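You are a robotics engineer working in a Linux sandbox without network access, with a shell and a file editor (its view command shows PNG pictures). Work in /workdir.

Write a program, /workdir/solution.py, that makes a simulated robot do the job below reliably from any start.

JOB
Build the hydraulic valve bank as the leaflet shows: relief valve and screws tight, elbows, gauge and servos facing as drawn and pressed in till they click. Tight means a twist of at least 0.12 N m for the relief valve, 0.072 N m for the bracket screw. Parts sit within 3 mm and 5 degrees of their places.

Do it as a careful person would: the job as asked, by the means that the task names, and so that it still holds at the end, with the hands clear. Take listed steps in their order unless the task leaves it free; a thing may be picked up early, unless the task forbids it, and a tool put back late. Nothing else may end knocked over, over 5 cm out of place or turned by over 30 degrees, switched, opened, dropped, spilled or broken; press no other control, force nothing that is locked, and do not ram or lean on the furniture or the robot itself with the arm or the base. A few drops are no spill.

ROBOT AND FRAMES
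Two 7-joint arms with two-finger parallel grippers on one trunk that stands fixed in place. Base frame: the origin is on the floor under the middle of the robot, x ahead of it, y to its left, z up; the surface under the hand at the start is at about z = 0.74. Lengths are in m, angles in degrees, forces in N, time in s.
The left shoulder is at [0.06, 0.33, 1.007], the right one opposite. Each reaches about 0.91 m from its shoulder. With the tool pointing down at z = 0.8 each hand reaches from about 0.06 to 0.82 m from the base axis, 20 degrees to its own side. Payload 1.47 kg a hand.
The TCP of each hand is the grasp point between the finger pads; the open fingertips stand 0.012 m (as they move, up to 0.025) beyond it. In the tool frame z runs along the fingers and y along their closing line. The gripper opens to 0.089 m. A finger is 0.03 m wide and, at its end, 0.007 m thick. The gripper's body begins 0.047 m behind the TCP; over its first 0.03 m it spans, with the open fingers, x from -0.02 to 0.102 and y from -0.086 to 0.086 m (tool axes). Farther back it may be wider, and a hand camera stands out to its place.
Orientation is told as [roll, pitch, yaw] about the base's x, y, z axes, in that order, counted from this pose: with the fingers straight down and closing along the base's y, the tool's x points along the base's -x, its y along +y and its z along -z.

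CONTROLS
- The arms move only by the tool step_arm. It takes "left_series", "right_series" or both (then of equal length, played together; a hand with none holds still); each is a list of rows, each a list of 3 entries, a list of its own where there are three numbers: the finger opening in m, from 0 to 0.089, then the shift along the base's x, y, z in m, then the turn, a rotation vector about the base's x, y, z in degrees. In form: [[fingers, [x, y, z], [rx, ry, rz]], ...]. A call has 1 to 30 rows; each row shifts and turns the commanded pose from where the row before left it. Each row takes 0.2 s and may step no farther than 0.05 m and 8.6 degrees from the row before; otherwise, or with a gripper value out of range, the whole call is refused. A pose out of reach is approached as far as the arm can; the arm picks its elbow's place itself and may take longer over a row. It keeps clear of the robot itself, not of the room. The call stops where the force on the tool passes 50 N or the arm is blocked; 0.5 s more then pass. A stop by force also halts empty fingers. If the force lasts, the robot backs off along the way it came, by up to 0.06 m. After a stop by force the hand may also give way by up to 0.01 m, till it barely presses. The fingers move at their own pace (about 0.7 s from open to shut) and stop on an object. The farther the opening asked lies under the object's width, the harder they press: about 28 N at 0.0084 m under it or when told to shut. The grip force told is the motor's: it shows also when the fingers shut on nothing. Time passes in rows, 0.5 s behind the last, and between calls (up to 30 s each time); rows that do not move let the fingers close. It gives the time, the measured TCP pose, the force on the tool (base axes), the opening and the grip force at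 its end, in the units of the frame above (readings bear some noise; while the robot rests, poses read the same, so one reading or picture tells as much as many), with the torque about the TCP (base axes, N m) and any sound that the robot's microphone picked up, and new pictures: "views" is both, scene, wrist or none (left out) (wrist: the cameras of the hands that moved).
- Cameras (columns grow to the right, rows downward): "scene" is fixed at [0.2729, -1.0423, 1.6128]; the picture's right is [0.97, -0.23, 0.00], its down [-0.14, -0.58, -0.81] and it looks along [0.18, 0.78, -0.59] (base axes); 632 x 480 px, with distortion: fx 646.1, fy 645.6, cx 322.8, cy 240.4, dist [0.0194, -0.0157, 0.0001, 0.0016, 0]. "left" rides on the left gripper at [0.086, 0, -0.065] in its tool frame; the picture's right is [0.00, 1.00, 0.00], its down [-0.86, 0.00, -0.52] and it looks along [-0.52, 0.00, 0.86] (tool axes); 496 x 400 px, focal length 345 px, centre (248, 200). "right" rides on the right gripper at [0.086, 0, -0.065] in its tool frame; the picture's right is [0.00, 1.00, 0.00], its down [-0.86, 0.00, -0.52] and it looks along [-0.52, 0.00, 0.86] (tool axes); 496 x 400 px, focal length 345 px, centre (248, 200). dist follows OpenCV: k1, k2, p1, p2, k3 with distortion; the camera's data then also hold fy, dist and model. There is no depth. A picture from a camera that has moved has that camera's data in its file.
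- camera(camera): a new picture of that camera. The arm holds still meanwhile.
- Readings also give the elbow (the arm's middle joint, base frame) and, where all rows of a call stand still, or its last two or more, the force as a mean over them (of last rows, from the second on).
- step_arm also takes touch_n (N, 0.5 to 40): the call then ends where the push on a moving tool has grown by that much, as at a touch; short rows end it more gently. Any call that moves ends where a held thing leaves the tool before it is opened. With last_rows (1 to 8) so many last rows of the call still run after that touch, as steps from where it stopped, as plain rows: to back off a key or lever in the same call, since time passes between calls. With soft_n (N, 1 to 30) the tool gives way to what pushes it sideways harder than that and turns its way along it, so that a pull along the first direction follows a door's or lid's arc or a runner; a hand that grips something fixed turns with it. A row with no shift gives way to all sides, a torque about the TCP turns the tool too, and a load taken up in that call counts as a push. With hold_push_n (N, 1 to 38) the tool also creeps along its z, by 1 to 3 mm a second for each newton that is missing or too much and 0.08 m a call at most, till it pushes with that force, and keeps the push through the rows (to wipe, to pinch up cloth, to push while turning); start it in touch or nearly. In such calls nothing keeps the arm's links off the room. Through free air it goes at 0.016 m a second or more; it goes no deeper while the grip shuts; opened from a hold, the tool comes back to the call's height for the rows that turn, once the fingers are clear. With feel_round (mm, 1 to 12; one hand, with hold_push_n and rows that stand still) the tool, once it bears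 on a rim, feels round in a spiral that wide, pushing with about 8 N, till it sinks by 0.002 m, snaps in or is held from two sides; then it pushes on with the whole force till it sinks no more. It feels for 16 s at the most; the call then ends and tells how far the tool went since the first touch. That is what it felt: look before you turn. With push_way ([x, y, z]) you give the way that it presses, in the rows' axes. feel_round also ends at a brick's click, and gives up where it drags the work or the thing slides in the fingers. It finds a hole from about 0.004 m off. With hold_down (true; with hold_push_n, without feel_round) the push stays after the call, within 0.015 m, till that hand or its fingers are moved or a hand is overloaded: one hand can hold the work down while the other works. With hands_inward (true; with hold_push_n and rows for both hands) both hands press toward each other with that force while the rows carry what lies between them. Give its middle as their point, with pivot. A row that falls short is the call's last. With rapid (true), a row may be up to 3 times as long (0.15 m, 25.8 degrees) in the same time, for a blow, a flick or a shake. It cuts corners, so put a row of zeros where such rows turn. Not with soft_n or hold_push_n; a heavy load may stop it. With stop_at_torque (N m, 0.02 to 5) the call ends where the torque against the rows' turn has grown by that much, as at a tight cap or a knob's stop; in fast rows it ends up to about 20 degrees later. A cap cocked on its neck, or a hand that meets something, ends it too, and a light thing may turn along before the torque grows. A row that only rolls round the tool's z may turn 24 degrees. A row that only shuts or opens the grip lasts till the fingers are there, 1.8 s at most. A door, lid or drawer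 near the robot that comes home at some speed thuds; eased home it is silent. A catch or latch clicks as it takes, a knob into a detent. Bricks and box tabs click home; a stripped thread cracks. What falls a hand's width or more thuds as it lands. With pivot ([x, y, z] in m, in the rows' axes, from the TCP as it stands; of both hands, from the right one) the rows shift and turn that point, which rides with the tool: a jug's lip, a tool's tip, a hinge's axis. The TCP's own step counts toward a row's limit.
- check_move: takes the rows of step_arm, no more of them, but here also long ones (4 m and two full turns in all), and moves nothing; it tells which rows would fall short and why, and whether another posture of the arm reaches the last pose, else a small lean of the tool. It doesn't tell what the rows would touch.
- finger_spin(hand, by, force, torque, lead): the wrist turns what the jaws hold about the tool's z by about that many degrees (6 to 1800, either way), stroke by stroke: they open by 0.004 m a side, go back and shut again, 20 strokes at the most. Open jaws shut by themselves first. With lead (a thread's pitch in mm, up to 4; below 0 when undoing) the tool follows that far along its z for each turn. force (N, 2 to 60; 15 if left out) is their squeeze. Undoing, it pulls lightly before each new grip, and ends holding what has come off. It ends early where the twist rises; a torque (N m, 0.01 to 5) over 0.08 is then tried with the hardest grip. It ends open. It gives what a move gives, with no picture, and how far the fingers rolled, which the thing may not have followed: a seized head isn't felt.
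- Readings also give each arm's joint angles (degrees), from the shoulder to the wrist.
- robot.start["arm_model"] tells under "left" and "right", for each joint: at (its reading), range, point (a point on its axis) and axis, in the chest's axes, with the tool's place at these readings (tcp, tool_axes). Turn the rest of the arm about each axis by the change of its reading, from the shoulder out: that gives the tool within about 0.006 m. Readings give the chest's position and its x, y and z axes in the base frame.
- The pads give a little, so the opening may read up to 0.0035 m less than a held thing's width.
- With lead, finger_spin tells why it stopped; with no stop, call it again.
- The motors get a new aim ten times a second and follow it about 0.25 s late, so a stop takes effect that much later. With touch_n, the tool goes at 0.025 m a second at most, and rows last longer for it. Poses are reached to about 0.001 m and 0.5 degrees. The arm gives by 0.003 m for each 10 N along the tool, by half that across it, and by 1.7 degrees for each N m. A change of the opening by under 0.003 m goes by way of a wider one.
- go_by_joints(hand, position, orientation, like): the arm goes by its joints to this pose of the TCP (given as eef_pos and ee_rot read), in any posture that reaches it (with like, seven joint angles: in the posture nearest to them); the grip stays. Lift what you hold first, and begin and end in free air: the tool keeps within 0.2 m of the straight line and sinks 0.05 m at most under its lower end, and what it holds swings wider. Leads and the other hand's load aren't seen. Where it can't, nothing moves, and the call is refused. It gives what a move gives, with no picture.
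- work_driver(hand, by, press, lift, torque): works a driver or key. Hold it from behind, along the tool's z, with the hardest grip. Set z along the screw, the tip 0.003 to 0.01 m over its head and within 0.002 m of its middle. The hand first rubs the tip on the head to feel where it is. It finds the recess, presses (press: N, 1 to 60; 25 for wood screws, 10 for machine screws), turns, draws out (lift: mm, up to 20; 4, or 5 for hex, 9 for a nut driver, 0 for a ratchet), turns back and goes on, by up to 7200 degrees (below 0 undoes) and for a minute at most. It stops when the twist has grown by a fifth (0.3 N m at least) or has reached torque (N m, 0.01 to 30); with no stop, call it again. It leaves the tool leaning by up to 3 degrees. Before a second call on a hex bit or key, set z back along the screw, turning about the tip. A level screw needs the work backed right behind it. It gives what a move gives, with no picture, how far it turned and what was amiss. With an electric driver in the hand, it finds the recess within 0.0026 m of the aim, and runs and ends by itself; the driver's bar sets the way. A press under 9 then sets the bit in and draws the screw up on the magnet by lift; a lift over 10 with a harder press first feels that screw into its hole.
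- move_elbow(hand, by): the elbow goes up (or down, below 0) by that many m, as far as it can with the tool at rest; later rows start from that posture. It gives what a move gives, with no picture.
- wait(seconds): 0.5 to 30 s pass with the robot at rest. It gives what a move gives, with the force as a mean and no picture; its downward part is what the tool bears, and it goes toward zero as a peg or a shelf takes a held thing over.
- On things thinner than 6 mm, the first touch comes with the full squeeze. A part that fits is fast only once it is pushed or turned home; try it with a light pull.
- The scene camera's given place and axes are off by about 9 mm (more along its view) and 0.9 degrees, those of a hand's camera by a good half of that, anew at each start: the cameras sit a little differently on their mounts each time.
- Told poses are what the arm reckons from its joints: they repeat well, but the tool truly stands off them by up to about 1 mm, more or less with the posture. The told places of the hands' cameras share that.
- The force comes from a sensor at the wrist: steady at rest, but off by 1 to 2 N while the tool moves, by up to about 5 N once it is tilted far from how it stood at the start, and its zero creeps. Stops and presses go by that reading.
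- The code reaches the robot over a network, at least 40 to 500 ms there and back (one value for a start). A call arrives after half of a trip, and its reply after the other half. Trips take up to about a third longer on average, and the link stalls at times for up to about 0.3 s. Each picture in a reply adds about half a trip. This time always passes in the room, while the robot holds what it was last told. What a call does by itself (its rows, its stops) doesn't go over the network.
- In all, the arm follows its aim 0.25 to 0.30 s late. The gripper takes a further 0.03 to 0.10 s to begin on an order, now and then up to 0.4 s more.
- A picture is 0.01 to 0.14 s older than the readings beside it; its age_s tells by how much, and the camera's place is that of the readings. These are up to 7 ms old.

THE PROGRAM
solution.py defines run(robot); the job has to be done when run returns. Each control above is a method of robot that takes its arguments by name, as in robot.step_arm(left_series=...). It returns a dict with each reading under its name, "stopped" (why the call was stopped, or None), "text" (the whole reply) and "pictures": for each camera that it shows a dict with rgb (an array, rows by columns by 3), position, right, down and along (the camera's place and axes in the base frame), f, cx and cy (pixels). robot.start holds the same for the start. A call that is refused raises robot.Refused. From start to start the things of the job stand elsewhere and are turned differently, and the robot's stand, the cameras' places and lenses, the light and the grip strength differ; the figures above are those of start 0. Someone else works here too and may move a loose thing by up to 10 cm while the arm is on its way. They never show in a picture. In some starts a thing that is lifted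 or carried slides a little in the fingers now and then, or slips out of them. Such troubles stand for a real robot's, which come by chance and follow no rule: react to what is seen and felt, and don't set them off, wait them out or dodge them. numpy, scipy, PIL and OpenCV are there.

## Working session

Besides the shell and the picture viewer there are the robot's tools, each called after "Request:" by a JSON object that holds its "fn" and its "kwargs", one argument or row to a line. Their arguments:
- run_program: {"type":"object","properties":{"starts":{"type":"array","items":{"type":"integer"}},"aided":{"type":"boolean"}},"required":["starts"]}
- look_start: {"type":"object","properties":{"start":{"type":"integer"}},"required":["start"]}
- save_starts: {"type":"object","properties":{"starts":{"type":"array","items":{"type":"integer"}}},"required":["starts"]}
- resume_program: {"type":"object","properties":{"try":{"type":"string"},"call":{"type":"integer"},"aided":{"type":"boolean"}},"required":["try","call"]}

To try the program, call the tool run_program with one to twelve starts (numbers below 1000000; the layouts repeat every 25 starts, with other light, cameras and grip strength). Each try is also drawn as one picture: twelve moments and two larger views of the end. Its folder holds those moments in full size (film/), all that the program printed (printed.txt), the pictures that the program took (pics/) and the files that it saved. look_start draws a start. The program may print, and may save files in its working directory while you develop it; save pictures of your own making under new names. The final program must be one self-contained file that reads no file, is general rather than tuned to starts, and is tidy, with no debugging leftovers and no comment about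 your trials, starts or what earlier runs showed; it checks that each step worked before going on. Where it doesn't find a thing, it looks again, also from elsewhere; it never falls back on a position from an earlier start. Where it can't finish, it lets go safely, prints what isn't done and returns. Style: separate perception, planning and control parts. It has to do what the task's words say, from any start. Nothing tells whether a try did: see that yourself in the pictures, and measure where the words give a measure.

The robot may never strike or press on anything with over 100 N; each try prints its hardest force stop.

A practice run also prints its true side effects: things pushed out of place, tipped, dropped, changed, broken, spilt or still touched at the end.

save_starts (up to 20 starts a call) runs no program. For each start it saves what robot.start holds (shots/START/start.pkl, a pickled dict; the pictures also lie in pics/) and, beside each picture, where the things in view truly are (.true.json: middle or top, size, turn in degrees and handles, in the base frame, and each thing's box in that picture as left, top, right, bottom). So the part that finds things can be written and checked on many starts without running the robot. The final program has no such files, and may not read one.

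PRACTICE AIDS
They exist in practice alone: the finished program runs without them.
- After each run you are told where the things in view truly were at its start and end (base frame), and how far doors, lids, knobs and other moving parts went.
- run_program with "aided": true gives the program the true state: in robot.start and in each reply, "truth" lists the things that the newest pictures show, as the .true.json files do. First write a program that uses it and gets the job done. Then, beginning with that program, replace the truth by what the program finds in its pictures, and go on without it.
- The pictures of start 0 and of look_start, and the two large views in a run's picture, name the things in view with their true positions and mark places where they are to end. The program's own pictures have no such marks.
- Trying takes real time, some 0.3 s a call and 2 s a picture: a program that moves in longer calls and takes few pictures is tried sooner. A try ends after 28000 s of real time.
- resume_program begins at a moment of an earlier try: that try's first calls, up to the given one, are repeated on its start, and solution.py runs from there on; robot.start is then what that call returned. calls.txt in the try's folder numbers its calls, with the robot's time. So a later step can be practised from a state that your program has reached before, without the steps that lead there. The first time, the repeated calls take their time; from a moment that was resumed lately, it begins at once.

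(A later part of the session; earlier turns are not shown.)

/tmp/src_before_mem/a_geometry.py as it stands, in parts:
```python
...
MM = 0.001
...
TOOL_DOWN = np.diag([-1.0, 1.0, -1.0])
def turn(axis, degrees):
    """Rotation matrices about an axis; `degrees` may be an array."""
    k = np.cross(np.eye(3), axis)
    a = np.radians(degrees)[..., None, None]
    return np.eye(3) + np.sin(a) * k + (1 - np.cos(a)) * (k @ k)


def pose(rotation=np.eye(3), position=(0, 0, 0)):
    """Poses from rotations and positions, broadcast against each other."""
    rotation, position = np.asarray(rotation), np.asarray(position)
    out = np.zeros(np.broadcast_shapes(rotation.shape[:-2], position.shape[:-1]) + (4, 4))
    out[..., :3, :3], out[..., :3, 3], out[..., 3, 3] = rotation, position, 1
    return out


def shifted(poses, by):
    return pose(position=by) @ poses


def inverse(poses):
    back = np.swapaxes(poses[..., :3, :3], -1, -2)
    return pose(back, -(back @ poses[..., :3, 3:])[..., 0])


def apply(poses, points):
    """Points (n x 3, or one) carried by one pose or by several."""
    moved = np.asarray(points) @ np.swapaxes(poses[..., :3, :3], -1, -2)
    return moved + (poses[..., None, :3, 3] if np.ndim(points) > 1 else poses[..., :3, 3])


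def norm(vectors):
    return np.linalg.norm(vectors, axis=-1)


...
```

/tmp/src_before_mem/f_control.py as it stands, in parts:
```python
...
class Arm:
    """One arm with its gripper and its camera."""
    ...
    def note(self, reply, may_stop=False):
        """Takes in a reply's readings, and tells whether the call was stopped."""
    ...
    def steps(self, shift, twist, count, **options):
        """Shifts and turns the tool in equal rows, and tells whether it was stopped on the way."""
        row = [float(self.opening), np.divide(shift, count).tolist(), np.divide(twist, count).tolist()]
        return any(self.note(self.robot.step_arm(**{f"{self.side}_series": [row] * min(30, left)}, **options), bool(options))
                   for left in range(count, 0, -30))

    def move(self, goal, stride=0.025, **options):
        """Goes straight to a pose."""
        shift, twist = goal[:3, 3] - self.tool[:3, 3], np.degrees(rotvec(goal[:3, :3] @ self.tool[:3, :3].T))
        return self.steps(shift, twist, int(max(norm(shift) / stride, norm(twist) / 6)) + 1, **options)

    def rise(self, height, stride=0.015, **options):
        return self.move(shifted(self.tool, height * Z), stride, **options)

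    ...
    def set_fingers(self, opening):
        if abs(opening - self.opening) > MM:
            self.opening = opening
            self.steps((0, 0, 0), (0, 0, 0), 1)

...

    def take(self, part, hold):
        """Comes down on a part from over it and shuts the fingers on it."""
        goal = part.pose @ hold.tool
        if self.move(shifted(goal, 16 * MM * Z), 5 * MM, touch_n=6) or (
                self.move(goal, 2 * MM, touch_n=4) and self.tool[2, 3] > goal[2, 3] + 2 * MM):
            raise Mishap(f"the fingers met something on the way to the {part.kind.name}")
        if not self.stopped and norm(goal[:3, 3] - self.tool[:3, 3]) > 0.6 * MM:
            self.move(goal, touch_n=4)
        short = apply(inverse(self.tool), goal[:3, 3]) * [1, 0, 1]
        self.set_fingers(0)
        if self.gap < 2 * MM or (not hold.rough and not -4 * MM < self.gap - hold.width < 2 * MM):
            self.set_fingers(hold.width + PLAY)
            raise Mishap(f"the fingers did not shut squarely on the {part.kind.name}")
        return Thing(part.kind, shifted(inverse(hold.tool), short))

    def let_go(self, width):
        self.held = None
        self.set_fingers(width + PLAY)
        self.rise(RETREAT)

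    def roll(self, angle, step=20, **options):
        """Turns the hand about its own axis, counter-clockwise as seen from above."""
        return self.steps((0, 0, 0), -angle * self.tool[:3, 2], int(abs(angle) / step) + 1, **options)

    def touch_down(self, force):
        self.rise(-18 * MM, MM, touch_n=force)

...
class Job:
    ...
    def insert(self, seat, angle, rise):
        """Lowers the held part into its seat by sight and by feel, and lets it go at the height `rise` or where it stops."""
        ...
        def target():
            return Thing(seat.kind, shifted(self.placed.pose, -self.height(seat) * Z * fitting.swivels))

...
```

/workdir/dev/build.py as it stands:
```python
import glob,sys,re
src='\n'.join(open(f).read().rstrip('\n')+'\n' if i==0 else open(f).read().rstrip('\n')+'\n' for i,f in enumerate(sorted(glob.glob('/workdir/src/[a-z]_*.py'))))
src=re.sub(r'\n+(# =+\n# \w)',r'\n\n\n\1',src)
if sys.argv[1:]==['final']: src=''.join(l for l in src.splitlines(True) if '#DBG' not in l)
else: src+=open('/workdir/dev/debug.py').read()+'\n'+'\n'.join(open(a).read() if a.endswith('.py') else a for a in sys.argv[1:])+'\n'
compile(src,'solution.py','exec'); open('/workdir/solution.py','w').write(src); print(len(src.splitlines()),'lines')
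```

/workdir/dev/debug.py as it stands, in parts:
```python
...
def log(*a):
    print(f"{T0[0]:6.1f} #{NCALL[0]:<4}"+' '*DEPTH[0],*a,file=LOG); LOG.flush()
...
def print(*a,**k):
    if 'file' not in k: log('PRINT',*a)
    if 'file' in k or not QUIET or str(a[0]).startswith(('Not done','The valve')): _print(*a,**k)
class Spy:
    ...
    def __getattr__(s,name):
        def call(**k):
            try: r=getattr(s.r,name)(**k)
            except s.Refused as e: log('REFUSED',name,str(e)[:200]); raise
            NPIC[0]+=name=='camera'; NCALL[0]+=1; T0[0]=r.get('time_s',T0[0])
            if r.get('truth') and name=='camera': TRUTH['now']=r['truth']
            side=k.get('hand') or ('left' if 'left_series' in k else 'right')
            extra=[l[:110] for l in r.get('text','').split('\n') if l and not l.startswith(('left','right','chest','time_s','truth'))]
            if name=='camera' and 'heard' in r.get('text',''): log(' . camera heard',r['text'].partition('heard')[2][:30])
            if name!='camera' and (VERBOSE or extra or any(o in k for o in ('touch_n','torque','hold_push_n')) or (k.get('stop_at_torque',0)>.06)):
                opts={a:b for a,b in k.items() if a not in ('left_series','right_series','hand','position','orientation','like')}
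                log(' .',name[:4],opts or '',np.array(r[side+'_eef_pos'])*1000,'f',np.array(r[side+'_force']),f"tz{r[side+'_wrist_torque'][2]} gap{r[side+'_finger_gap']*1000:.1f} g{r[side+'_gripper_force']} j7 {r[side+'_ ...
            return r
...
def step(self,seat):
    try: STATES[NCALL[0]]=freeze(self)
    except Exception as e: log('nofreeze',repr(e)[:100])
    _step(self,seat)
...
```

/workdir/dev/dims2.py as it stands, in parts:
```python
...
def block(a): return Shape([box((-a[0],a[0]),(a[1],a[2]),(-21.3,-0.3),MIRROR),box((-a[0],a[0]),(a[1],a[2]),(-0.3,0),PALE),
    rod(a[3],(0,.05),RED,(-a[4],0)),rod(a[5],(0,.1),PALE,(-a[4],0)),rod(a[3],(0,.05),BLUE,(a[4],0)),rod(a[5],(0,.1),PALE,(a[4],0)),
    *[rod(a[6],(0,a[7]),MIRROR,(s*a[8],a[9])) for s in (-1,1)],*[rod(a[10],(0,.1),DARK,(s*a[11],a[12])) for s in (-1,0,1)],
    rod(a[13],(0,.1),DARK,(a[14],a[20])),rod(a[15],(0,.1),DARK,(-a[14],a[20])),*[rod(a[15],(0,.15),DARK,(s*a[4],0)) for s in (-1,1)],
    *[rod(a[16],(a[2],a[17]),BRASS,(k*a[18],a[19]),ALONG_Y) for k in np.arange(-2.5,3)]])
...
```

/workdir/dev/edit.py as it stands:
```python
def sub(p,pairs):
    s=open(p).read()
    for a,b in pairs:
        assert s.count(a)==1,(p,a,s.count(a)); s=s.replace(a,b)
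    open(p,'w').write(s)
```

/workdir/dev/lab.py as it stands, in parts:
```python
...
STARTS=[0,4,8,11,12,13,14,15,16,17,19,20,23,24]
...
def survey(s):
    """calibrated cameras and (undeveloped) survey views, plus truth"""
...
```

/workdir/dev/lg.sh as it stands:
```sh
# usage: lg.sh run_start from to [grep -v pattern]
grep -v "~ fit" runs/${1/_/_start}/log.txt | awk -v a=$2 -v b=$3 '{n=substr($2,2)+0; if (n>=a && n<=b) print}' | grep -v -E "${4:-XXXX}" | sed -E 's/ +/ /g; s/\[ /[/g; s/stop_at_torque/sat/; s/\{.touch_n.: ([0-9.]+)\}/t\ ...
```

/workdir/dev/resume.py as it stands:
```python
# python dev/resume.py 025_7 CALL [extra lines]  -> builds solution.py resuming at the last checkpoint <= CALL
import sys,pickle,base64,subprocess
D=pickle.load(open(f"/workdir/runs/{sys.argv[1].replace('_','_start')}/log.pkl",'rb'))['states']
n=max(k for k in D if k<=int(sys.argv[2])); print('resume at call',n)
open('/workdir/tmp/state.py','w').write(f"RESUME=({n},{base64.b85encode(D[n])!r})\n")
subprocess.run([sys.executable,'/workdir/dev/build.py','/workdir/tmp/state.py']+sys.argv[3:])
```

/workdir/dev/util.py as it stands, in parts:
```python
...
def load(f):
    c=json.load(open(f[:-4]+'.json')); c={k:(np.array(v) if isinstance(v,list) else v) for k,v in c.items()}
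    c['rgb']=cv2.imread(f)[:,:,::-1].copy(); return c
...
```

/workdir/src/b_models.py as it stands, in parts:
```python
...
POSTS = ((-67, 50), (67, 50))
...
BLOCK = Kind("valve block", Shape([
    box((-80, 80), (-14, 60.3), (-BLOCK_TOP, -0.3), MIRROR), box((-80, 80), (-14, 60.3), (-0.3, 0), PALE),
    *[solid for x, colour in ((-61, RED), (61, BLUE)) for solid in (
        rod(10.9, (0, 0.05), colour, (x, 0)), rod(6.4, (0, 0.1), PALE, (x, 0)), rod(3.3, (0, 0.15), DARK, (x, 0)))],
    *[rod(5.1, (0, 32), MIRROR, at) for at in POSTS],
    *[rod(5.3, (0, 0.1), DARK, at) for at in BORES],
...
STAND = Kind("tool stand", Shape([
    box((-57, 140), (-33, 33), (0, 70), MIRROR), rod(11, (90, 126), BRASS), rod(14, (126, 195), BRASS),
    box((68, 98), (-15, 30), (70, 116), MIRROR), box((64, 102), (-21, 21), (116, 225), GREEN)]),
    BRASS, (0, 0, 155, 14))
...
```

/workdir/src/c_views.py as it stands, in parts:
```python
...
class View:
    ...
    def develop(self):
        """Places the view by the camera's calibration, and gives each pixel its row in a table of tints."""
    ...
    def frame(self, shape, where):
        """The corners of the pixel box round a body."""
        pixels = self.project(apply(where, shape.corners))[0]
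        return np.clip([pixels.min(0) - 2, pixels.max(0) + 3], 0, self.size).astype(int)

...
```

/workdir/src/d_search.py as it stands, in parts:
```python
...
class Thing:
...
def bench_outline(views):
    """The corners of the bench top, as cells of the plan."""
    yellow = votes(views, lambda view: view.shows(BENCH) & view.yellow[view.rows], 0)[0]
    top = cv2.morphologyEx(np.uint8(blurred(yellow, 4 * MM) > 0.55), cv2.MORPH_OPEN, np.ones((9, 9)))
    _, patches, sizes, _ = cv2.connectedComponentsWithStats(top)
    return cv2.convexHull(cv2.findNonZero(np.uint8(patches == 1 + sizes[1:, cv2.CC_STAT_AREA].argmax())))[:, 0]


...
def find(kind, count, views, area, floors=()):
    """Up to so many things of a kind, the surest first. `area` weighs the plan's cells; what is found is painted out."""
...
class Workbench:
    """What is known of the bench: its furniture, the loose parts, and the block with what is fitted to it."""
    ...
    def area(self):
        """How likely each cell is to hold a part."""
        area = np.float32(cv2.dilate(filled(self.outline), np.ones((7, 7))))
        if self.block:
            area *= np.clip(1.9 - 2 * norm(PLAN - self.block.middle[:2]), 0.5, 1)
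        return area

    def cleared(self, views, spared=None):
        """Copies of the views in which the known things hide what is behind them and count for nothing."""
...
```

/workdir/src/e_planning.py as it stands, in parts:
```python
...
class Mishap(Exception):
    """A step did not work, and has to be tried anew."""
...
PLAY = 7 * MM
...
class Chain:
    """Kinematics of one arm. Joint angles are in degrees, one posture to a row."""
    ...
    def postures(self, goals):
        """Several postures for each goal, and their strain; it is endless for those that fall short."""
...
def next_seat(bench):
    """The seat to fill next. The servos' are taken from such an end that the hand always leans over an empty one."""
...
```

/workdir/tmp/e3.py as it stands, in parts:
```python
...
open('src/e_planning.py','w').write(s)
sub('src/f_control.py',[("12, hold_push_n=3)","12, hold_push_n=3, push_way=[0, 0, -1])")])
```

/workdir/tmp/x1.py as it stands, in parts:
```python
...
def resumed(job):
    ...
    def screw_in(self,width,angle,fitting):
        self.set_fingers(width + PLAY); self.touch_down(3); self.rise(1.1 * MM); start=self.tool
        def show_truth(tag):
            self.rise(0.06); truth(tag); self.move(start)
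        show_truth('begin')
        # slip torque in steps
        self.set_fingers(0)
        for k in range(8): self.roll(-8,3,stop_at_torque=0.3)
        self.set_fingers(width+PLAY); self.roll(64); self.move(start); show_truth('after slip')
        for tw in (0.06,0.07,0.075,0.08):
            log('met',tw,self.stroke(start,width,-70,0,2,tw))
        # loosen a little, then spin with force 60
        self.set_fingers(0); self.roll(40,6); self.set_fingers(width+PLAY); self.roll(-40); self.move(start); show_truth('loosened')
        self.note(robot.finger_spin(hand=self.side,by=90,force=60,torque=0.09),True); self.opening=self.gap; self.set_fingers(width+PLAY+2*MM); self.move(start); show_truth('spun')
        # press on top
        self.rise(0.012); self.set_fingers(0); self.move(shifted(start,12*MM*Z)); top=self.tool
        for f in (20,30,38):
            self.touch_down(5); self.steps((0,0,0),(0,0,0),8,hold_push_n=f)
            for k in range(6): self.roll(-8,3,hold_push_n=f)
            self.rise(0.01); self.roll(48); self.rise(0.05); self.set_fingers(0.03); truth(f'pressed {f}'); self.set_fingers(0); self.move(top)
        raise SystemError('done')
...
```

```bash
cd /workdir && W=150 bash dev/lg.sh 037_23 0 9999 "follow|moved" | sed -E "s/\{'sat': 0.3\}//; s/ f \[[^ ]* [^ ]* / f[/" | grep -v -E "gap1[0-9]\.[0-9] g0\.[0-9]" | head -90
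```

```text
 0.0 #679 check bracket screw 1
 0.0 #680 ~ seated 1 (v680) bracket screw m0.68 [535.2 53.2 797.5] yaw6.3 up[0 0 100] e[-0.8 -0.8 -0.5] tyaw1.0 tilt0
 0.0 #680 off [-0.3 -0.4 -0.4]
 0.0 #680 = find_placed 0.2741 
 0.0 #680 fasten bracket screw 1 -200
 0.0 #680 = last_grip (right [535.2 53.2 825.2] tilt0 q[39 36 0 91 0 53 -132], hold w9 slant0 [0. -0. 27.3], -200) 
 0.0 #680 travel right [535.2 53.2 870.2] tilt0 q[39 32 0 89 0 59 -132] 0.009
1283.8 #682 ~ seated 3 (v682) bracket screw m0.66 [535. 53.8 797.4] yaw6.2 up[0 0 100] e[-1. -0.2 -0.6] tyaw1.0 tilt0
1283.8 #682 off [-0.5 -0.5 -0.3]
1283.8 #682 = find_placed 0.1914 
1291.0 #686 . step [535.9 54.2 826.6] f[3. ] tz-0.01 gap0.0 g15.1 j7 -130.8 
1293.6 #688 park
1293.6 #688 travel right [369.6 -594. 1049.9] tilt31 q[-41 -37 0 148 0 38 0] 0.06
1295.1 #689 . step [535. 53.8 870.6] f[-0.5] tz-0.01 gap67.2 g0.1 j7 -130.7 
1297.5 #690 . go_b [581.3 -338.3 1004.5] f[0.3] tz0.01 gap67.2 g0.1 j7 -65.1 
1299.8 #691 . go_b [369.5 -593.8 1050.2] f[0.8] tz0.0 gap67.2 g0.1 j7 0.3 
1299.8 #691 PRINT Not done: bracket screw 1, bracket screw 2, servo 1, servo 2, servo 3
1299.8 #691 Traceback (most recent call last):
 File "solution.py", line 2145, in run
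 try: resumed(job)
 ~~~~~~~^^^^^
 File "solution.py", line 2185, in resumed
 job.step(seat)
 ~~~~~~~~^^^^^^
 File "solution.py", line 2137, in step
 _step(self,seat)
 ~~~~~^^^^^^^^^^^
 File "solution.py", line 1967, in step
 self.check(seat)
 ~~~~~~~~~~^^^^^^
 File "solution.py", line 2068, in g
 try: r=f(self,*a,**k)
 ~^^^^^^^^^^^^^
 File "solution.py", line 1924, in check
 self.fasten(seat, -200 if fitting.twist else angle * fitting.swivels)
 ~~~~~~~~~~~^^^^^^^^^^^^^^^^^^^^^^^^^^^^^^^^^^^^^^^^^^^^^^^^^^^^^^^^^^
 File "solution.py", line 2068, in g
 try: r=f(self,*a,**k)
 ~^^^^^^^^^^^^^
 File "solution.py", line 1945, in fasten
 arm.take(target(), hold)
 ~~~~~~~~^^^^^^^^^^^^^^^^
 File "solution.py", line 1637, in take
 raise Mishap(f"the fingers did not shut squarely on the {part.kind.name}")
<run_path>.Mishap: the fingers did not shut squarely on the bracket screw

1299.8 #691 END real 15.08307933807373 cpu 1.633059466 MB 190
```

```bash
cd /workdir && cat > tmp/e6.py <<'EOF'
import sys; sys.path.insert(0,'dev')
from edit import sub
s=open('src/f_control.py').read()
a=s.index("    def take(self, part, hold):"); b=s.index("    def let_go(self, width):")
s=s[:a]+'''    def come_down(self, goal):
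        """Lowers the open hand to a pose from over it."""
        if self.move(shifted(goal, 16 * MM * Z), 5 * MM, touch_n=6) or (
                self.move(goal, 2 * MM, touch_n=4) and self.tool[2, 3] > goal[2, 3] + 2 * MM):
            raise Mishap("the fingers met something on their way down")
        if not self.stopped and norm(goal[:3, 3] - self.tool[:3, 3]) > 0.6 * MM:
            self.move(goal, touch_n=4)

    def grip(self, width, rough=False):
        self.set_fingers(0)
        if self.gap < 2 * MM or not (rough or -4 * MM < self.gap - width < 2 * MM):
            self.set_fingers(width + PLAY)
            raise Mishap("the fingers did not shut squarely on the part")

    def take(self, part, hold):
        """Comes down on a part and shuts the fingers on it. Returns it with its pose in the tool's frame."""
        goal = part.pose @ hold.tool
        self.come_down(goal)
        short = apply(inverse(self.tool), goal[:3, 3]) * [1, 0, 1]
        self.grip(hold.width, hold.rough)
        return Thing(part.kind, shifted(inverse(hold.tool), short))

'''+s[b:]
open('src/f_control.py','w').write(s)
sub('src/f_control.py',[("""        self.set_fingers(0)
        self.rise(-push)""","""        self.grip(width)
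        self.rise(-push)"""),
("""            arm.take(target(), hold)
            if fitting.twist:
                tight = arm.screw_in(hold.width, room, fitting)
            else:
""","""            arm.come_down(target().pose @ hold.tool)
            if fitting.twist:
                tight = arm.screw_in(hold.width, room, fitting)
            else:
                arm.grip(hold.width)
"""),
("""            self.set_fingers(width + PLAY)
            self.touch_down(3)""","""            self.touch_down(3)""")])
EOF
python tmp/e6.py; python dev/resume.py 035_23 679 tmp/x1.py
```

```text
2193 lines
resume at call 679
```

Request:
{"fn": "resume_program", "kwargs": {
  "try": "035_start23",
  "call": 679,
  "aided": true
}}

```text
start 23: the program ran to its end; ended at 1325 s after 31 calls; force stops 0; side effects: none; picture: runs/038_start23/film.png
truly, at the start (base frame, m): valve block middle [0.604, 0.042, 0.767], turned 8.0 degrees; valve spool middle [0.523, 0.12, 0.756], turned -17.0 degrees; shaft coupling middle [0.783, 0.383, 0.748], turned -128.0 degrees; valve spool middle [0.764, 0.267, 0.756], turned 46.0 degrees; shaft coupling middle [0.612, 0.157, 0.748], turned -97.0 degrees; valve spool middle [0.531, 0.173, 0.756], turned -119.0 degrees; shaft coupling middle [0.572, 0.403, 0.748], turned 5.0 degrees; servo plate middle [0.79, 0.045, 0.754], turned -79.0 degrees; valve servo middle [0.639, 0.407, 0.747], turned 150.0 degrees; valve servo middle [0.812, 0.207, 0.747], turned -138.0 degrees; valve servo middle [0.752, 0.331, 0.757], turned -87.0 degrees; red elbow middle [0.622, -0.073, 0.746], turned -4.0 degrees; blue elbow middle [0.515, -0.062, 0.746], turned -120.0 degrees; pressure gauge middle [0.827, -0.073, 0.754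], turned -39.0 degrees; relief valve middle [0.591, -0.288, 0.754], turned 46.0 degrees; bracket screw middle [0.521, -0.163, 0.748], turned 120.0 degrees
truly, at the end (base frame, m): valve block middle [0.604, 0.041, 0.767], turned 6.0 degrees; shaft coupling middle [0.639, 0.054, 0.78], turned 83.0 degrees; shaft coupling middle [0.568, 0.046, 0.78], turned 37.0 degrees; shaft coupling middle [0.604, 0.05, 0.78], turned 97.0 degrees; servo plate middle [0.603, 0.059, 0.794], turned 6.0 degrees; valve servo middle [0.639, 0.407, 0.747], turned 150.0 degrees; valve servo middle [0.812, 0.207, 0.747], turned -138.0 degrees; valve servo middle [0.752, 0.331, 0.757], turned -87.0 degrees; red elbow middle [0.547, 0.001, 0.766], turned 7.0 degrees; blue elbow middle [0.669, 0.015, 0.766], turned 6.0 degrees; pressure gauge middle [0.587, 0.01, 0.766], turned 7.0 degrees; relief valve middle [0.628, 0.015, 0.767], turned -64.0 degrees; bracket screw middle [0.521, -0.163, 0.748], turned 120.0 degrees; bracket screw middle [0.536, 0.055, 0.794], turned 1.0 degrees; lifting magnet middle [0.57, -0.625, 0.762], turned -90.0 degrees; quick coupler middle [0.571, -0.524, 0.756], turned -100.0 degrees
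Not done: bracket screw 1, bracket screw 2, servo 1, servo 2, servo 3
 File "solution.py", line 1953, in fasten
    tight = arm.screw_in(hold.width, room, fitting)
  File "solution.py", line 2180, in screw_in
    log('met',tw,self.stroke(start,width,-70,0,2,tw))
                 ~~~~~~~~~~~^^^^^^^^^^^^^^^^^^^^^^^^
  File "solution.py", line 2110, in stroke
    r=_stroke(self,start,width,angle,push,step,twist)
  File "solution.py", line 1682, in stroke
    self.grip(width)
    ~~~~~~~~~^^^^^^^
  File "solution.py", line 1637, in grip
    raise Mishap("the fingers did not shut squarely on the part")
<run_path>.Mishap: the fingers did not shut squarely on the part
```

```bash
cd /workdir && W=170 bash dev/lg.sh 038_23 683 9999 "follow|moved" | sed -E "s/\{'sat': 0.3\}//; s/ f \[[^ ]* [^ ]* / f[/; s/^[0-9. ]*//; s/\. step//" | grep -E "TRUTH|met|g[12][0-9]\.|fing" | head -90
```

```text
#688 TRUTH begin [('valve b', 7.0, [0.605, 0.04, 0.767]), ('bracket', 1.0, [0.536, 0.054, 0.794])]
#690  [536.1 54.9 826.8] f[2.8] tz-0.01 gap0.0 g14.8 j7 -130.7 
#691   [536. 55.4 826.8] f[4. ] tz0.01 gap0.0 g14.7 j7 -123.4 
#692   [536.1 55.4 826.8] f[3.1] tz0.0 gap0.0 g15.0 j7 -115.8 
#693   [536. 55.5 826.8] f[3.3] tz0.0 gap0.0 g14.8 j7 -108.3 
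#694   [535.9 55.5 826.8] f[3.9] tz0.0 gap0.0 g14.9 j7 -102.0 
#695   [535.9 55.7 826.8] f[3.7] tz0.0 gap0.0 g15.1 j7 -94.6 
#696   [536.1 55.6 826.8] f[4.3] tz0.0 gap0.0 g15.5 j7 -86.8 
#697   [536. 55.5 826.8] f[4.2] tz0.0 gap0.0 g14.8 j7 -79.6 
#698   [535.8 55.6 826.8] f[3.5] tz0.0 gap0.0 g14.8 j7 -72.2 
#703 TRUTH after slip [('valve b', 6.0, [0.604, 0.041, 0.767]), ('bracket', 1.0, [0.536, 0.055, 0.794])]
#705  [536.4 54.8 826.8] f[2.6] tz-0.01 gap0.0 g15.0 j7 -131.2 
```

```bash
cd /workdir && W=170 bash dev/lg.sh 038_23 681 690 "follow|moved|seated|off"; W=170 bash dev/lg.sh 035_23 683 692
```

```text
1284.3 #681 . go_b [535.6 53.5 870.8] f [0.2 0. 0. ] tz-0.01 gap16.0 g0.0 j7 -131.3 
1284.3 #682 = find_placed -0.6412 
1287.0 #683 . step t6 [535.3 54.3 840.8] f [0.6 -0.7 0.3] tz-0.01 gap16.0 g0.1 j7 -131.1 
1289.4 #684 . step t4 [535.6 54.6 825.7] f [-0.1 -0.5 0. ] tz-0.01 gap16.0 g0.0 j7 -131.3 
1291.0 #685 . step t3 [535.8 54.9 823.6] f [0. -0.4 0.6] tz-0.01 gap16.0 g0.0 j7 -131.2 stopped in row 5: TOUCH
1292.0 #686 . step [535.4 54.8 825. ] f [-0.2 -0.7 0. ] tz-0.01 gap16.0 g0.1 j7 -131.2 
1293.7 #687 . step [535. 54.2 884.6] f [0.3 -0.4 -0.3] tz0.0 gap16.0 g0.0 j7 -131.2 
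1293.7 #688 TRUTH begin [('valve b', 7.0, [0.605, 0.04, 0.767]), ('bracket', 1.0, [0.536, 0.054, 0.794])]
1295.3 #689 . step [536.1 54.9 825.7] f [0.4 -0.4 0.3] tz-0.01 gap16.0 g0.1 j7 -130.7 
1296.5 #690 . step [536.1 54.9 826.8] f [0. -1. 2.8] tz-0.01 gap0.0 g14.8 j7 -130.7 
1290.3 #683 . step t6 [536.6 52.9 840.5] f [-0.2 -0.4 -0.1] tz-0.01 gap15.7 g0.0 j7 -131.5 
1293.0 #684 . step t4 [535.8 52.9 824.3] f [0.2 -0.4 0.3] tz0.0 gap15.7 g0.1 j7 -132.2 
1297.2 #687 . step t3 [535.9 52.8 823.8] f [0.1 -0.8 0.5] tz-0.01 gap15.7 g0.0 j7 -132.1 stopped in row 4: TOUCH
1302.0 #691 . step {'sat': 0.0425} [536.2 52.9 826.5] f [0.1 -0.9 1.6] tz-0.01 gap0.0 g15.1 j7 -116.2 stopped in row 3: the held thing left the tool
```

```bash
cd /workdir && cat > tmp/x1.py <<'EOF'
VERBOSE=True
def resumed(job):
    seat=next_seat(job.bench); arm=job.arm; robot=job.robot
    def truth(tag):
        robot.camera(camera=arm.side); log('TRUTH',tag,[(t['name'][:7],t['yaw'],t['centre']) for t in TRUTH['now'] if t['name'] in ('valve block','bracket screw')][:2])
    def screw_in(self,width,angle,fitting):
        start=self.tool
        def down():
            self.set_fingers(width + PLAY); self.move(shifted(start,2*MM*Z)); self.touch_down(3); self.rise(0.5 * MM)
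        def show_truth(tag):
            self.set_fingers(width + PLAY); self.move(shifted(start,0.06*Z)); truth(tag)
        down(); self.set_fingers(0)
        for k in range(8): self.roll(-8,3,stop_at_torque=0.3)
        show_truth('after slip')
        down(); self.set_fingers(0); self.roll(40,6); show_truth('loosened'); down()
        self.note(robot.finger_spin(hand=self.side,by=90,force=60,torque=0.09),True); self.opening=self.gap; self.set_fingers(width+PLAY+2*MM); show_truth('spun')
        down(); self.set_fingers(0); self.roll(40,6); show_truth('loosened')
        for f in (15,25,38):
            self.set_fingers(0); self.move(shifted(start,10*MM*Z))
            self.touch_down(5); self.steps((0,0,0),(0,0,0),8,hold_push_n=f)
            for k in range(6): self.roll(-10,3,hold_push_n=f)
            self.rise(0.02); show_truth(f'pressed {f}')
        raise SystemError('done')
    Arm.screw_in=screw_in
    job.step(seat)
EOF
python dev/resume.py 035_23 679 tmp/x1.py
```

```text
2190 lines
resume at call 679
```

Request:
{"fn": "resume_program", "kwargs": {
  "try": "035_start23",
  "call": 679,
  "aided": true
}}

```text
start 23: the program ran to its end; ended at 1433 s after 90 calls; force stops 0; side effects: none; picture: runs/039_start23/film.png
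truly, at the start (base frame, m): valve block middle [0.604, 0.042, 0.767], turned 8.0 degrees; valve spool middle [0.523, 0.12, 0.756], turned -17.0 degrees; shaft coupling middle [0.783, 0.383, 0.748], turned -128.0 degrees; valve spool middle [0.764, 0.267, 0.756], turned 46.0 degrees; shaft coupling middle [0.612, 0.157, 0.748], turned -97.0 degrees; valve spool middle [0.531, 0.173, 0.756], turned -119.0 degrees; shaft coupling middle [0.572, 0.403, 0.748], turned 5.0 degrees; servo plate middle [0.79, 0.045, 0.754], turned -79.0 degrees; valve servo middle [0.639, 0.407, 0.747], turned 150.0 degrees; valve servo middle [0.812, 0.207, 0.747], turned -138.0 degrees; valve servo middle [0.752, 0.331, 0.757], turned -87.0 degrees; red elbow middle [0.622, -0.073, 0.746], turned -4.0 degrees; blue elbow middle [0.515, -0.062, 0.746], turned -120.0 degrees; pressure gauge middle [0.827, -0.073, 0.754], turned -39.0 degrees; relief valve middle [0.591, -0.288, 0.754], turned 46.0 degrees; bracket screw middle [0.521, -0.163, 0.748], turned 120.0 degrees
truly, at the end (base frame, m): valve block middle [0.607, 0.043, 0.767], turned 6.0 degrees; shaft coupling middle [0.642, 0.056, 0.78], turned 82.0 degrees; shaft coupling middle [0.57, 0.049, 0.78], turned 37.0 degrees; shaft coupling middle [0.606, 0.052, 0.78], turned 97.0 degrees; servo plate middle [0.605, 0.06, 0.794], turned 6.0 degrees; valve servo middle [0.639, 0.407, 0.747], turned 150.0 degrees; valve servo middle [0.812, 0.207, 0.747], turned -138.0 degrees; valve servo middle [0.752, 0.331, 0.757], turned -87.0 degrees; red elbow middle [0.549, 0.004, 0.766], turned 6.0 degrees; blue elbow middle [0.671, 0.016, 0.766], turned 6.0 degrees; pressure gauge middle [0.589, 0.012, 0.766], turned 6.0 degrees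; relief valve middle [0.63, 0.016, 0.767], turned -64.0 degrees; bracket screw middle [0.521, -0.163, 0.748], turned 120.0 degrees; bracket screw middle [0.538, 0.057, 0.794], turned -8.0 degrees; lifting magnet middle [0.57, -0.625, 0.762], turned -90.0 degrees; quick coupler middle [0.571, -0.524, 0.756], turned -100.0 degrees
Not done: bracket screw 1, bracket screw 2, servo 1, servo 2, servo 3
    self.check(seat)
    ~~~~~~~~~~^^^^^^
  File "solution.py", line 2075, in g
    try: r=f(self,*a,**k)
           ~^^^^^^^^^^^^^
  File "solution.py", line 1930, in check
    self.fasten(seat, -200 if fitting.twist else angle * fitting.swivels)
    ~~~~~~~~~~~^^^^^^^^^^^^^^^^^^^^^^^^^^^^^^^^^^^^^^^^^^^^^^^^^^^^^^^^^^
  File "solution.py", line 2075, in g
    try: r=f(self,*a,**k)
           ~^^^^^^^^^^^^^
  File "solution.py", line 1953, in fasten
    tight = arm.screw_in(hold.width, room, fitting)
  File "solution.py", line 2187, in screw_in
    raise SystemError('done')
SystemError: done
```

```bash
cd /workdir && W=170 bash dev/lg.sh 039_23 683 9999 "follow|moved" | sed -E "s/\{'sat': 0.3\}//; s/ f \[[^ ]* [^ ]* / f[/; s/^[0-9. ]*//; s/\. step//; s/'hold_push_n'//" | grep -E "TRUTH|met|g[12][0-9]\.|fing" | head -90
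```

```text
#688  [535.6 53.8 823.7] f[-0.2] tz-0.01 gap8.8 g21.0 j7 -130.8 
#689   [535.4 53.9 823.7] f[0. ] tz0.0 gap8.8 g21.0 j7 -123.4 
#690   [535.5 53.6 823.8] f[0.2] tz-0.02 gap8.8 g21.5 j7 -116.1 
#691   [535.6 53.6 823.9] f[0.1] tz0.02 gap8.8 g21.0 j7 -108.7 
#692   [535.4 53.9 824. ] f[0.1] tz0.02 gap8.8 g21.5 j7 -100.6 
#693   [535.4 53.8 824.1] f[0.1] tz0.02 gap8.8 g20.8 j7 -93.2 
#694   [535.5 53.8 824.3] f[-0.2] tz-0.02 gap8.8 g20.8 j7 -86.0 
#695   [535.5 53.9 824.3] f[0. ] tz0.03 gap8.8 g21.3 j7 -78.5 
#696   [535.5 54.1 824.4] f[0.2] tz0.02 gap8.8 g20.5 j7 -71.3 
#699 TRUTH after slip [('valve b', 7.0, [0.605, 0.04, 0.767]), ('bracket', -1.0, [0.536, 0.054, 0.794])]
#703  [534.8 54.2 823.7] f[-0.1] tz-0.01 gap8.8 g21.1 j7 -130.9 
#704  [535.5 53.9 823.6] f[-0.2] tz-0.05 gap8.8 g21.0 j7 -167.4 
#707 TRUTH loosened [('valve b', 6.0, [0.605, 0.04, 0.767]), ('bracket', 0.0, [0.536, 0.054, 0.794])]
#711 . fing {'by': 90, 'force': 60, 'torque': 0.09} [535.4 53.6 823.9] f[0.1] tz0.0 gap14.7 g0.0 j7 -39.4 fingers rolled: 90.0|strokes: 2
#715 TRUTH spun [('valve b', 6.0, [0.605, 0.04, 0.767]), ('bracket', -1.0, [0.536, 0.054, 0.794])]
#719  [535.9 53.9 823.8] f[-0.1] tz0.0 gap8.8 g20.8 j7 -122.4 
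#720  [535.8 53.9 823.7] f[0. ] tz-0.01 gap8.8 g20.9 j7 -158.7 
#723 TRUTH loosened [('valve b', 7.0, [0.605, 0.04, 0.767]), ('bracket', 0.0, [0.536, 0.054, 0.794])]
#724  [534.7 53.5 885.8] f[-0.2] tz-0.01 gap0.0 g16.7 j7 -123.1 
#725  [535.2 54. 834.8] f[0.2] tz-0.01 gap0.0 g16.9 j7 -121.9 
#726  t5 [535.7 54. 826.8] f[0.9] tz-0.01 gap0.0 g15.0 j7 -121.7 stopped in row 14: TOUCH
#727  {: 15} [536.4 55.1 826.3] f[16.9] tz0.0 gap0.0 g14.6 j7 -121.5 
#728  {: 15} [537. 55.3 826.5] f[14.2] tz0.0 gap0.0 g15.2 j7 -112.7 
#729  {: 15} [537.6 55.5 826.4] f[15.2] tz0.02 gap0.0 g15.1 j7 -103.3 
#730  {: 15} [538. 55.7 826.3] f[15.4] tz0.02 gap0.0 g15.0 j7 -94.2 
#731  {: 15} [538.4 56.1 826.3] f[12.7] tz0.02 gap0.0 g15.2 j7 -84.9 
#732  {: 15} [538.7 56. 826.2] f[15. ] tz0.01 gap0.0 g14.5 j7 -75.9 
#733  {: 15} [539.1 55.8 826.3] f[15.4] tz0.03 gap0.0 g15.2 j7 -66.8 
#734  [535.5 53.7 834.4] f[-0.5] tz-0.01 gap0.0 g17.3 j7 -67.0 
#737 TRUTH pressed 15 [('valve b', 6.0, [0.605, 0.04, 0.767]), ('bracket', -2.0, [0.536, 0.054, 0.794])]
#738  [535.2 53.6 886.2] f[0.1] tz-0.01 gap0.0 g16.8 j7 -122.7 
#739  [535.5 54.2 835.8] f[0.3] tz0.0 gap0.0 g17.2 j7 -121.6 
#740  t5 [535.9 54.4 826.7] f[0.7] tz0.0 gap0.0 g14.9 j7 -121.4 stopped in row 15: TOUCH
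#741  {: 25} [537.2 56. 826.3] f[25.1] tz0.0 gap0.0 g14.3 j7 -121.2 
#742  {: 25} [538.1 56.5 826.3] f[24. ] tz0.02 gap0.0 g15.1 j7 -112.4 
#743  {: 25} [538.7 56.7 826.1] f[25.1] tz0.01 gap0.0 g15.4 j7 -103.1 
#744  {: 25} [539.3 57. 826.4] f[24.7] tz-0.01 gap0.0 g15.1 j7 -93.9 
#745  {: 25} [539.7 57. 826.4] f[25.4] tz0.03 gap0.0 g14.7 j7 -84.7 
#746  {: 25} [540. 56.9 826.2] f[24.1] tz0.06 gap0.0 g14.7 j7 -75.8 
#747  {: 25} [540.5 56.9 826.2] f[24.6] tz0.02 gap0.0 g16.9 j7 -67.1 
#748  [536.2 54.9 827.9] f[-0.3] tz-0.01 gap0.0 g17.2 j7 -67.1 
#751 TRUTH pressed 25 [('valve b', 6.0, [0.605, 0.041, 0.767]), ('bracket', -5.0, [0.537, 0.055, 0.794])]
#752  [535.5 54.6 885.3] f[0. ] tz-0.01 gap0.0 g17.3 j7 -122.2 
#753  [535.5 53.9 835.3] f[0. ] tz0.0 gap0.0 g17.0 j7 -121.3 
#754  t5 [535.5 54. 826.7] f[0.1] tz-0.01 gap0.0 g14.9 j7 -121.2 stopped in row 14: TOUCH
#755  {: 38} [537.8 56.2 826.2] f[38.9] tz-0.02 gap0.0 g14.8 j7 -120.8 
#756  {: 38} [538.9 57.3 826.3] f[37.7] tz0.05 gap0.0 g15.4 j7 -111.9 
#757  {: 38} [539.6 57.9 826.5] f[36.6] tz0.05 gap0.0 g14.9 j7 -102.8 
#758  {: 38} [540.2 58.4 826.4] f[36.7] tz0.03 gap0.0 g14.8 j7 -93.9 
#759  {: 38} [541. 58.2 826. ] f[38.1] tz0.04 gap0.0 g15.2 j7 -85.2 
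#760  {: 38} [541.5 58.5 826. ] f[36.9] tz0.04 gap0.0 g15.1 j7 -75.9 
#761  {: 38} [542.2 58.5 826.3] f[36.6] tz0.05 gap0.0 g14.8 j7 -67.3 
#762  [539.9 56.7 826.5] f[9.2] tz0.0 gap0.0 g15.3 j7 -67.3 
#765 TRUTH pressed 38 [('valve b', 6.0, [0.607, 0.043, 0.767]), ('bracket', -8.0, [0.538, 0.057, 0.794])]
```

```bash
cd /workdir && cat dev/tr.py | head -20; cat > tmp/t5.py <<'EOF'
exec(open('dev/lab.py').read())
for s in range(25):
    S=pickle.load(open(f'shots/{s}/start.pkl','rb')); T=true_things(s)
    d=[t for t in T if 'cross' in t['name']]; b=[t for t in T if t['name']=='valve block']
    if not d or not b: print(s,'none'); continue
    d,b=d[0],b[0]; ch={h:Chain(S,h) for h in ('left','right')}
    def ok(h,p,z): 
        tools=pose(turn(Z,np.arange(0,360,30))@TOOL_DOWN,np.r_[p[:2],z]); st=ch[h].postures(tools)[1].min(1); return f"{st.min():4.1f}"
    posts=[np.array(b['centre'])+turn(Z,b['yaw'])@np.array([x,y-28.5,0])*MM for x,y in POSTS]
    print(s,np.round(d['centre'][:2],2),{h[0]:[ok(h,d['centre'],z) for z in (.915,.99)]+[ok(h,p,.975) for p in posts] for h in ch})
EOF
python tmp/t5.py | tr -d "'"
```

```text
import json,sys
def things(s):
    out=[]
    for c in ('scene','left','right'):
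        for t in json.load(open(f'/workdir/shots/{s}/pics/000_{c}.true.json'))['things']:
            if not any(o['name']==t['name'] and o['centre']==t['centre'] for o in out): out.append(t)
    return out
if __name__=='__main__':
    for s in sys.argv[1:]:
        for t in sorted(things(s),key=lambda t:t['name']): print(t['name'],t['centre'],t['yaw'],t['tilt'])
0 none
1 none
2 none
3 none
4 none
5 none
6 none
7 none
8 none
9 none
10 none
11 none
12 none
13 none
14 none
15 none
16 none
17 none
18 none
19 none
20 none
21 none
22 none
23 none
24 none
```

```bash
cd /workdir && python dev/tr.py 23 | cut -d'[' -f1 | sort -u | tr '\n' ','; python - <<'EOF'
import sys,pickle,glob; sys.path.insert(0,'dev')
import numpy as np
for d in sorted(glob.glob('runs/02[12]_start*/log.pkl')):
    L=pickle.load(open(d,'rb')); T={t['name']:t for l in L for t in (l['truth'] or [])}
    print(d[5:17],[(n,T[n]['centre'][:2]) for n in T if 'driver' in n or n=='valve block'])
EOF
```

```text
blue elbow ,bracket screw ,pressure gauge ,red elbow ,relief valve ,servo plate ,shaft coupling ,valve block ,valve servo ,valve spool ,021_start0/l [('valve block', [0.564, -0.005])]
021_start12/ [('valve block', [0.506, -0.392])]
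022_start11/ [('valve block', [0.602, -0.071])]
022_start13/ [('valve block', [0.602, 0.014])]
022_start14/ [('valve block', [0.59, 0.076])]
022_start15/ [('valve block', [0.554, 0.0])]
022_start16/ [('valve block', [0.54, -0.069])]
022_start17/ [('valve block', [0.558, 0.068])]
022_start19/ [('valve block', [0.658, 0.013])]
022_start20/ [('valve block', [0.604, -0.05])]
022_start23/ [('valve block', [0.604, 0.042])]
022_start24/ [('valve block', [0.649, -0.039])]
022_start4/l [('valve block', [0.666, -0.036])]
022_start8/l [('valve block', [0.542, -0.022])]
```

```bash
cd /workdir && cat > tmp/t5.py <<'EOF'
exec(open('dev/lab.py').read())
for s in STARTS:
    S=pickle.load(open(f'shots/{s}/start.pkl','rb')); cams,V,T=survey(s)
    W=Workbench(); views=[v.develop() for h in V for v in V[h]]
    W.outline=bench_outline(views); W.block,=find(BLOCK,1,W.cleared(views),W.area()) or [None]; st=find(STAND,1,W.cleared(views),W.area())
    if not st: print(s,'no stand'); continue
    d=st[0].pose[:3,3]; ch={h:Chain(S,h) for h in ('left','right')}
    def ok(h,p,z): 
        tools=pose(turn(Z,np.arange(0,360,30))@TOOL_DOWN,np.r_[p[:2],z]); st=ch[h].postures(tools)[1].min(1); return f"{st.min():4.1f}"
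    posts=[apply(W.block.pose,np.array([x,y,0])*MM) for x,y in POSTS]
    print(s,np.round(d[:2],2),round(st[0].merit,2),{h[0]:[ok(h,d,z) for z in (.915,.99)]+[ok(h,p,.975) for p in posts] for h in ch})
EOF
python tmp/t5.py | tr -d "'"
```

```text
0 [ 0.69 -0.25] 0.56 {l: [ inf,  inf,  0.0,  0.0], r: [ 0.0,  0.0,  0.0,  0.0]}
4 [ 0.82 -0.24] 0.61 {l: [ inf,  inf,  inf,  inf], r: [ inf,  inf,  inf,  0.1]}
8 [ 0.63 -0.34] 0.59 {l: [ inf,  inf,  0.0,  0.0], r: [ 0.0,  0.0,  0.0,  0.0]}
11 [ 0.75 -0.35] 0.76 {l: [ inf,  inf,  3.6,  inf], r: [ 0.2,  inf,  0.1,  0.0]}
12 [ 0.38 -0.75] 0.71 {l: [ inf,  inf,  inf,  inf], r: [ 0.0,  0.0,  0.0,  0.0]}
13 [ 0.7  -0.27] 0.49 {l: [ inf,  inf,  0.0,  5.1], r: [ 0.0,  0.0,  inf,  0.0]}
14 [ 0.75 -0.17] 0.65 {l: [ inf,  inf,  0.0,  0.0], r: [ inf,  inf,  0.0,  inf]}
15 [ 0.71 -0.29] 0.59 {l: [ inf,  inf,  0.0,  0.0], r: [ 0.0,  0.0,  0.0,  0.0]}
16 [ 0.72 -0.35] 0.78 {l: [ inf,  inf,  0.0,  2.8], r: [ 0.0,  0.0,  0.0,  0.0]}
17 [ 0.67 -0.27] 0.55 {l: [ inf,  inf,  0.0,  0.0], r: [ 0.0,  0.0,  inf,  0.0]}
19 [ 0.82 -0.31] 0.75 {l: [ inf,  inf,  inf,  0.0], r: [ inf,  inf,  0.0,  inf]}
20 [ 0.74 -0.35] 0.76 {l: [ inf,  inf,  0.0,  inf], r: [ 0.0,  2.7,  0.0,  0.0]}
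23 no stand
24 no stand
```

```bash
cd /workdir && cat > tmp/x1.py <<'EOF'
VERBOSE=False
def resumed(job):
    seat=next_seat(job.bench); arm=job.arm; robot=job.robot
    def truth(tag):
        robot.camera(camera=arm.side); log('TRUTH',tag,[(t['name'][:7],t['yaw'],t['centre']) for t in TRUTH['now'] if t['name'] in ('valve block','bracket screw')][:2])
    def screw_in(self,width,angle,fitting):
        start=self.tool
        def down(h=0.5):
            self.set_fingers(width + PLAY); self.move(shifted(start,2*MM*Z)); self.touch_down(3); self.rise(h * MM)
        def show_truth(tag):
            self.set_fingers(width + PLAY); self.move(shifted(start,0.06*Z)); truth(tag)
        self.rise(0.01)
        for step in (3,20):
            log('RES air',step,[self.roll(-80,step,stop_at_torque=0.02),self.roll(80,step,stop_at_torque=0.02)])
        for step in (2,6,20):
            res=[]
            for tw in (0.05,0.06,0.07,0.075,0.08,0.09):
                down(); self.set_fingers(0); res.append((tw,int(self.roll(-60,step,stop_at_torque=tw))))
                if not res[-1][1]: break
            log('RES pinch',step,res); show_truth('pinch')
        for f in (20,30,38):
            res=[]
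            for tw in (0.05,0.07,0.085,0.1,0.12):
                self.set_fingers(0); self.move(shifted(start,6*MM*Z))
                rows=[[0,[0,0,0],[0,0,0]]]*6+[[0,[0,0,0],[0,0,-4]]]*15
                res.append((tw,int(self.note(robot.step_arm(**{self.side+'_series':rows},hold_push_n=f,stop_at_torque=tw),True)))); self.rise(0.02)
                if not res[-1][1]: break
            log('RES press',f,res); show_truth('press')
        raise SystemExit
    Arm.screw_in=screw_in
    try: job.step(seat)
    except SystemExit: pass
EOF
python dev/resume.py 035_23 679 tmp/x1.py
```

```text
2197 lines
resume at call 679
```

Request:
{"fn": "resume_program", "kwargs": {
  "try": "035_start23",
  "call": 679,
  "aided": true
}}

```text
start 23: the program ran to its end; ended at 1576 s after 163 calls; force stops 1, the hardest at 50 N; side effects: none; picture: runs/040_start23/film.png
truly, at the start (base frame, m): valve block middle [0.604, 0.042, 0.767], turned 8.0 degrees; valve spool middle [0.523, 0.12, 0.756], turned -17.0 degrees; shaft coupling middle [0.783, 0.383, 0.748], turned -128.0 degrees; valve spool middle [0.764, 0.267, 0.756], turned 46.0 degrees; shaft coupling middle [0.612, 0.157, 0.748], turned -97.0 degrees; valve spool middle [0.531, 0.173, 0.756], turned -119.0 degrees; shaft coupling middle [0.572, 0.403, 0.748], turned 5.0 degrees; servo plate middle [0.79, 0.045, 0.754], turned -79.0 degrees; valve servo middle [0.639, 0.407, 0.747], turned 150.0 degrees; valve servo middle [0.812, 0.207, 0.747], turned -138.0 degrees; valve servo middle [0.752, 0.331, 0.757], turned -87.0 degrees; red elbow middle [0.622, -0.073, 0.746], turned -4.0 degrees; blue elbow middle [0.515, -0.062, 0.746], turned -120.0 degrees; pressure gauge middle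 [0.827, -0.073, 0.754], turned -39.0 degrees; relief valve middle [0.591, -0.288, 0.754], turned 46.0 degrees; bracket screw middle [0.521, -0.163, 0.748], turned 120.0 degrees
truly, at the end (base frame, m): valve block middle [0.632, 0.06, 0.767], turned -4.0 degrees; shaft coupling middle [0.669, 0.067, 0.78], turned 71.0 degrees; shaft coupling middle [0.598, 0.072, 0.78], turned 27.0 degrees; shaft coupling middle [0.633, 0.069, 0.78], turned 86.0 degrees; servo plate middle [0.634, 0.078, 0.794], turned -5.0 degrees; valve servo middle [0.639, 0.407, 0.747], turned 150.0 degrees; valve servo middle [0.812, 0.207, 0.747], turned -138.0 degrees; valve servo middle [0.752, 0.331, 0.757], turned -87.0 degrees; red elbow middle [0.569, 0.032, 0.766], turned -4.0 degrees; blue elbow middle [0.691, 0.023, 0.766], turned -4.0 degrees; pressure gauge middle [0.609, 0.033, 0.766], turned -4.0 degrees; relief valve middle [0.651, 0.03, 0.767], turned -74.0 degrees; bracket screw middle [0.521, -0.163, 0.748], turned 120.0 degrees; bracket screw middle [0.567, 0.087, 0.794], turned -22.0 degrees; lifting magnet middle [0.57, -0.625, 0.762], turned -90.0 degrees; quick coupler middle [0.571, -0.524, 0.756], turned -100.0 degrees
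truly, parts that move: way bar (green end pushed in: it drives in; red: o slides from -5 (shut) to 5 (open) mm: 5 at the start, 5 to 5 on the way, 5 at the end
Not done: bracket screw 1, bracket screw 2, servo 1, servo 2, servo 3
```

```bash
cd /workdir && W=210 bash dev/lg.sh 040_23 683 9999 "follow|moved" | sed -E "s/ f \[[^ ]* [^ ]* / f[/; s/^[0-9. ]*//; s/\. step//; s/'hold_push_n'//; s/: the torque grew.*//" | grep -E "TRUTH|RES|REF|\{:" | head -60
```

```text
#688 RES air 3 [False, False]
#690 RES air 20 [False, False]
#720 RES pinch 2 [(0.05, 1), (0.06, 1), (0.07, 1), (0.075, 1), (0.08, 0)]
#723 TRUTH pinch [('valve b', 7.0, [0.605, 0.04, 0.767]), ('bracket', -5.0, [0.535, 0.053, 0.794])]
#752 RES pinch 6 [(0.05, 1), (0.06, 1), (0.07, 1), (0.075, 1), (0.08, 0)]
#755 TRUTH pinch [('valve b', 7.0, [0.604, 0.039, 0.767]), ('bracket', -7.0, [0.535, 0.052, 0.794])]
#784 RES pinch 20 [(0.05, 1), (0.06, 1), (0.07, 1), (0.075, 1), (0.08, 0)]
#787 TRUTH pinch [('valve b', 7.0, [0.604, 0.04, 0.767]), ('bracket', -8.0, [0.535, 0.053, 0.794])]
#790  {: 20, 'sat': 0.05} [536.7 53.7 826.7] f[2.2] tz0.0 gap0.0 g17.2 j7 -121.5 stopped in row 9
#793  {: 20, 'sat': 0.07} [538.8 55. 826.7] f[0.6] tz0.0 gap0.0 g17.2 j7 -80.3 stopped in row 20
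#796  {: 20, 'sat': 0.085} [538.8 55.3 826.6] f[21.7] tz0.04 gap0.0 g15.2 j7 -68.5 
#797 RES press 20 [(0.05, 1), (0.07, 1), (0.085, 0)]
#800 TRUTH press [('valve b', 6.0, [0.606, 0.041, 0.767]), ('bracket', -11.0, [0.537, 0.056, 0.794])]
#803  {: 30, 'sat': 0.05} [537.4 56.2 826.6] f[3.3] tz-0.01 gap0.0 g15.8 j7 -111.9 stopped in row 11
#806  {: 30, 'sat': 0.07} [538.4 57.4 826.6] f[4.2] tz-0.01 gap0.0 g17.2 j7 -90.3 stopped in row 17
#809  {: 30, 'sat': 0.085} [538.7 55.7 826.4] f[3.4] tz0.0 gap0.0 g16.7 j7 -119.1 stopped in row 9
#812  {: 30, 'sat': 0.1} [537.6 56.1 822.7] f[1. ] tz-0.02 gap0.0 g17.3 j7 -119.4 stopped in row 9
#815  {: 30, 'sat': 0.12} [536.6 55.5 822.7] f[-0.3] tz-0.01 gap0.0 g17.3 j7 -118.3 stopped in row 9
#816 RES press 30 [(0.05, 1), (0.07, 1), (0.085, 1), (0.1, 1), (0.12, 1)]
#819 TRUTH press [('valve b', 3.0, [0.615, 0.049, 0.767]), ('bracket', -14.0, [0.547, 0.067, 0.794])]
#822  {: 38, 'sat': 0.05} [537.9 55.4 822.8] f[-0.2] tz-0.01 gap0.0 g17.4 j7 -121.8 stops so far: 1, the hardest at 50 N|stopped in row 7: the force on the tool passed its li
#825  {: 38, 'sat': 0.07} [539.9 56.6 822.7] f[3.9] tz0.0 gap0.0 g16.8 j7 -120.5 stops so far: 1, the hardest at 50 N|stopped in row 8
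#828  {: 38, 'sat': 0.085} [539.2 58.3 822.5] f[3. ] tz-0.01 gap0.0 g16.9 j7 -117.2 stops so far: 1, the hardest at 50 N|stopped in row 9
#831  {: 38, 'sat': 0.1} [536.4 55. 786.1] f[1.7] tz-0.02 gap0.0 g17.6 j7 -107.1 stops so far: 1, the hardest at 50 N|stopped in row 11
#834  {: 38, 'sat': 0.12} [540.3 59.2 786. ] f[2.6] tz0.01 gap0.0 g17.5 j7 -89.0 stops so far: 1, the hardest at 50 N|stopped in row 16
#835 RES press 38 [(0.05, 1), (0.07, 1), (0.085, 1), (0.1, 1), (0.12, 1)]
#838 TRUTH press [('valve b', -4.0, [0.632, 0.06, 0.767]), ('bracket', -22.0, [0.567, 0.087, 0.794])]
```

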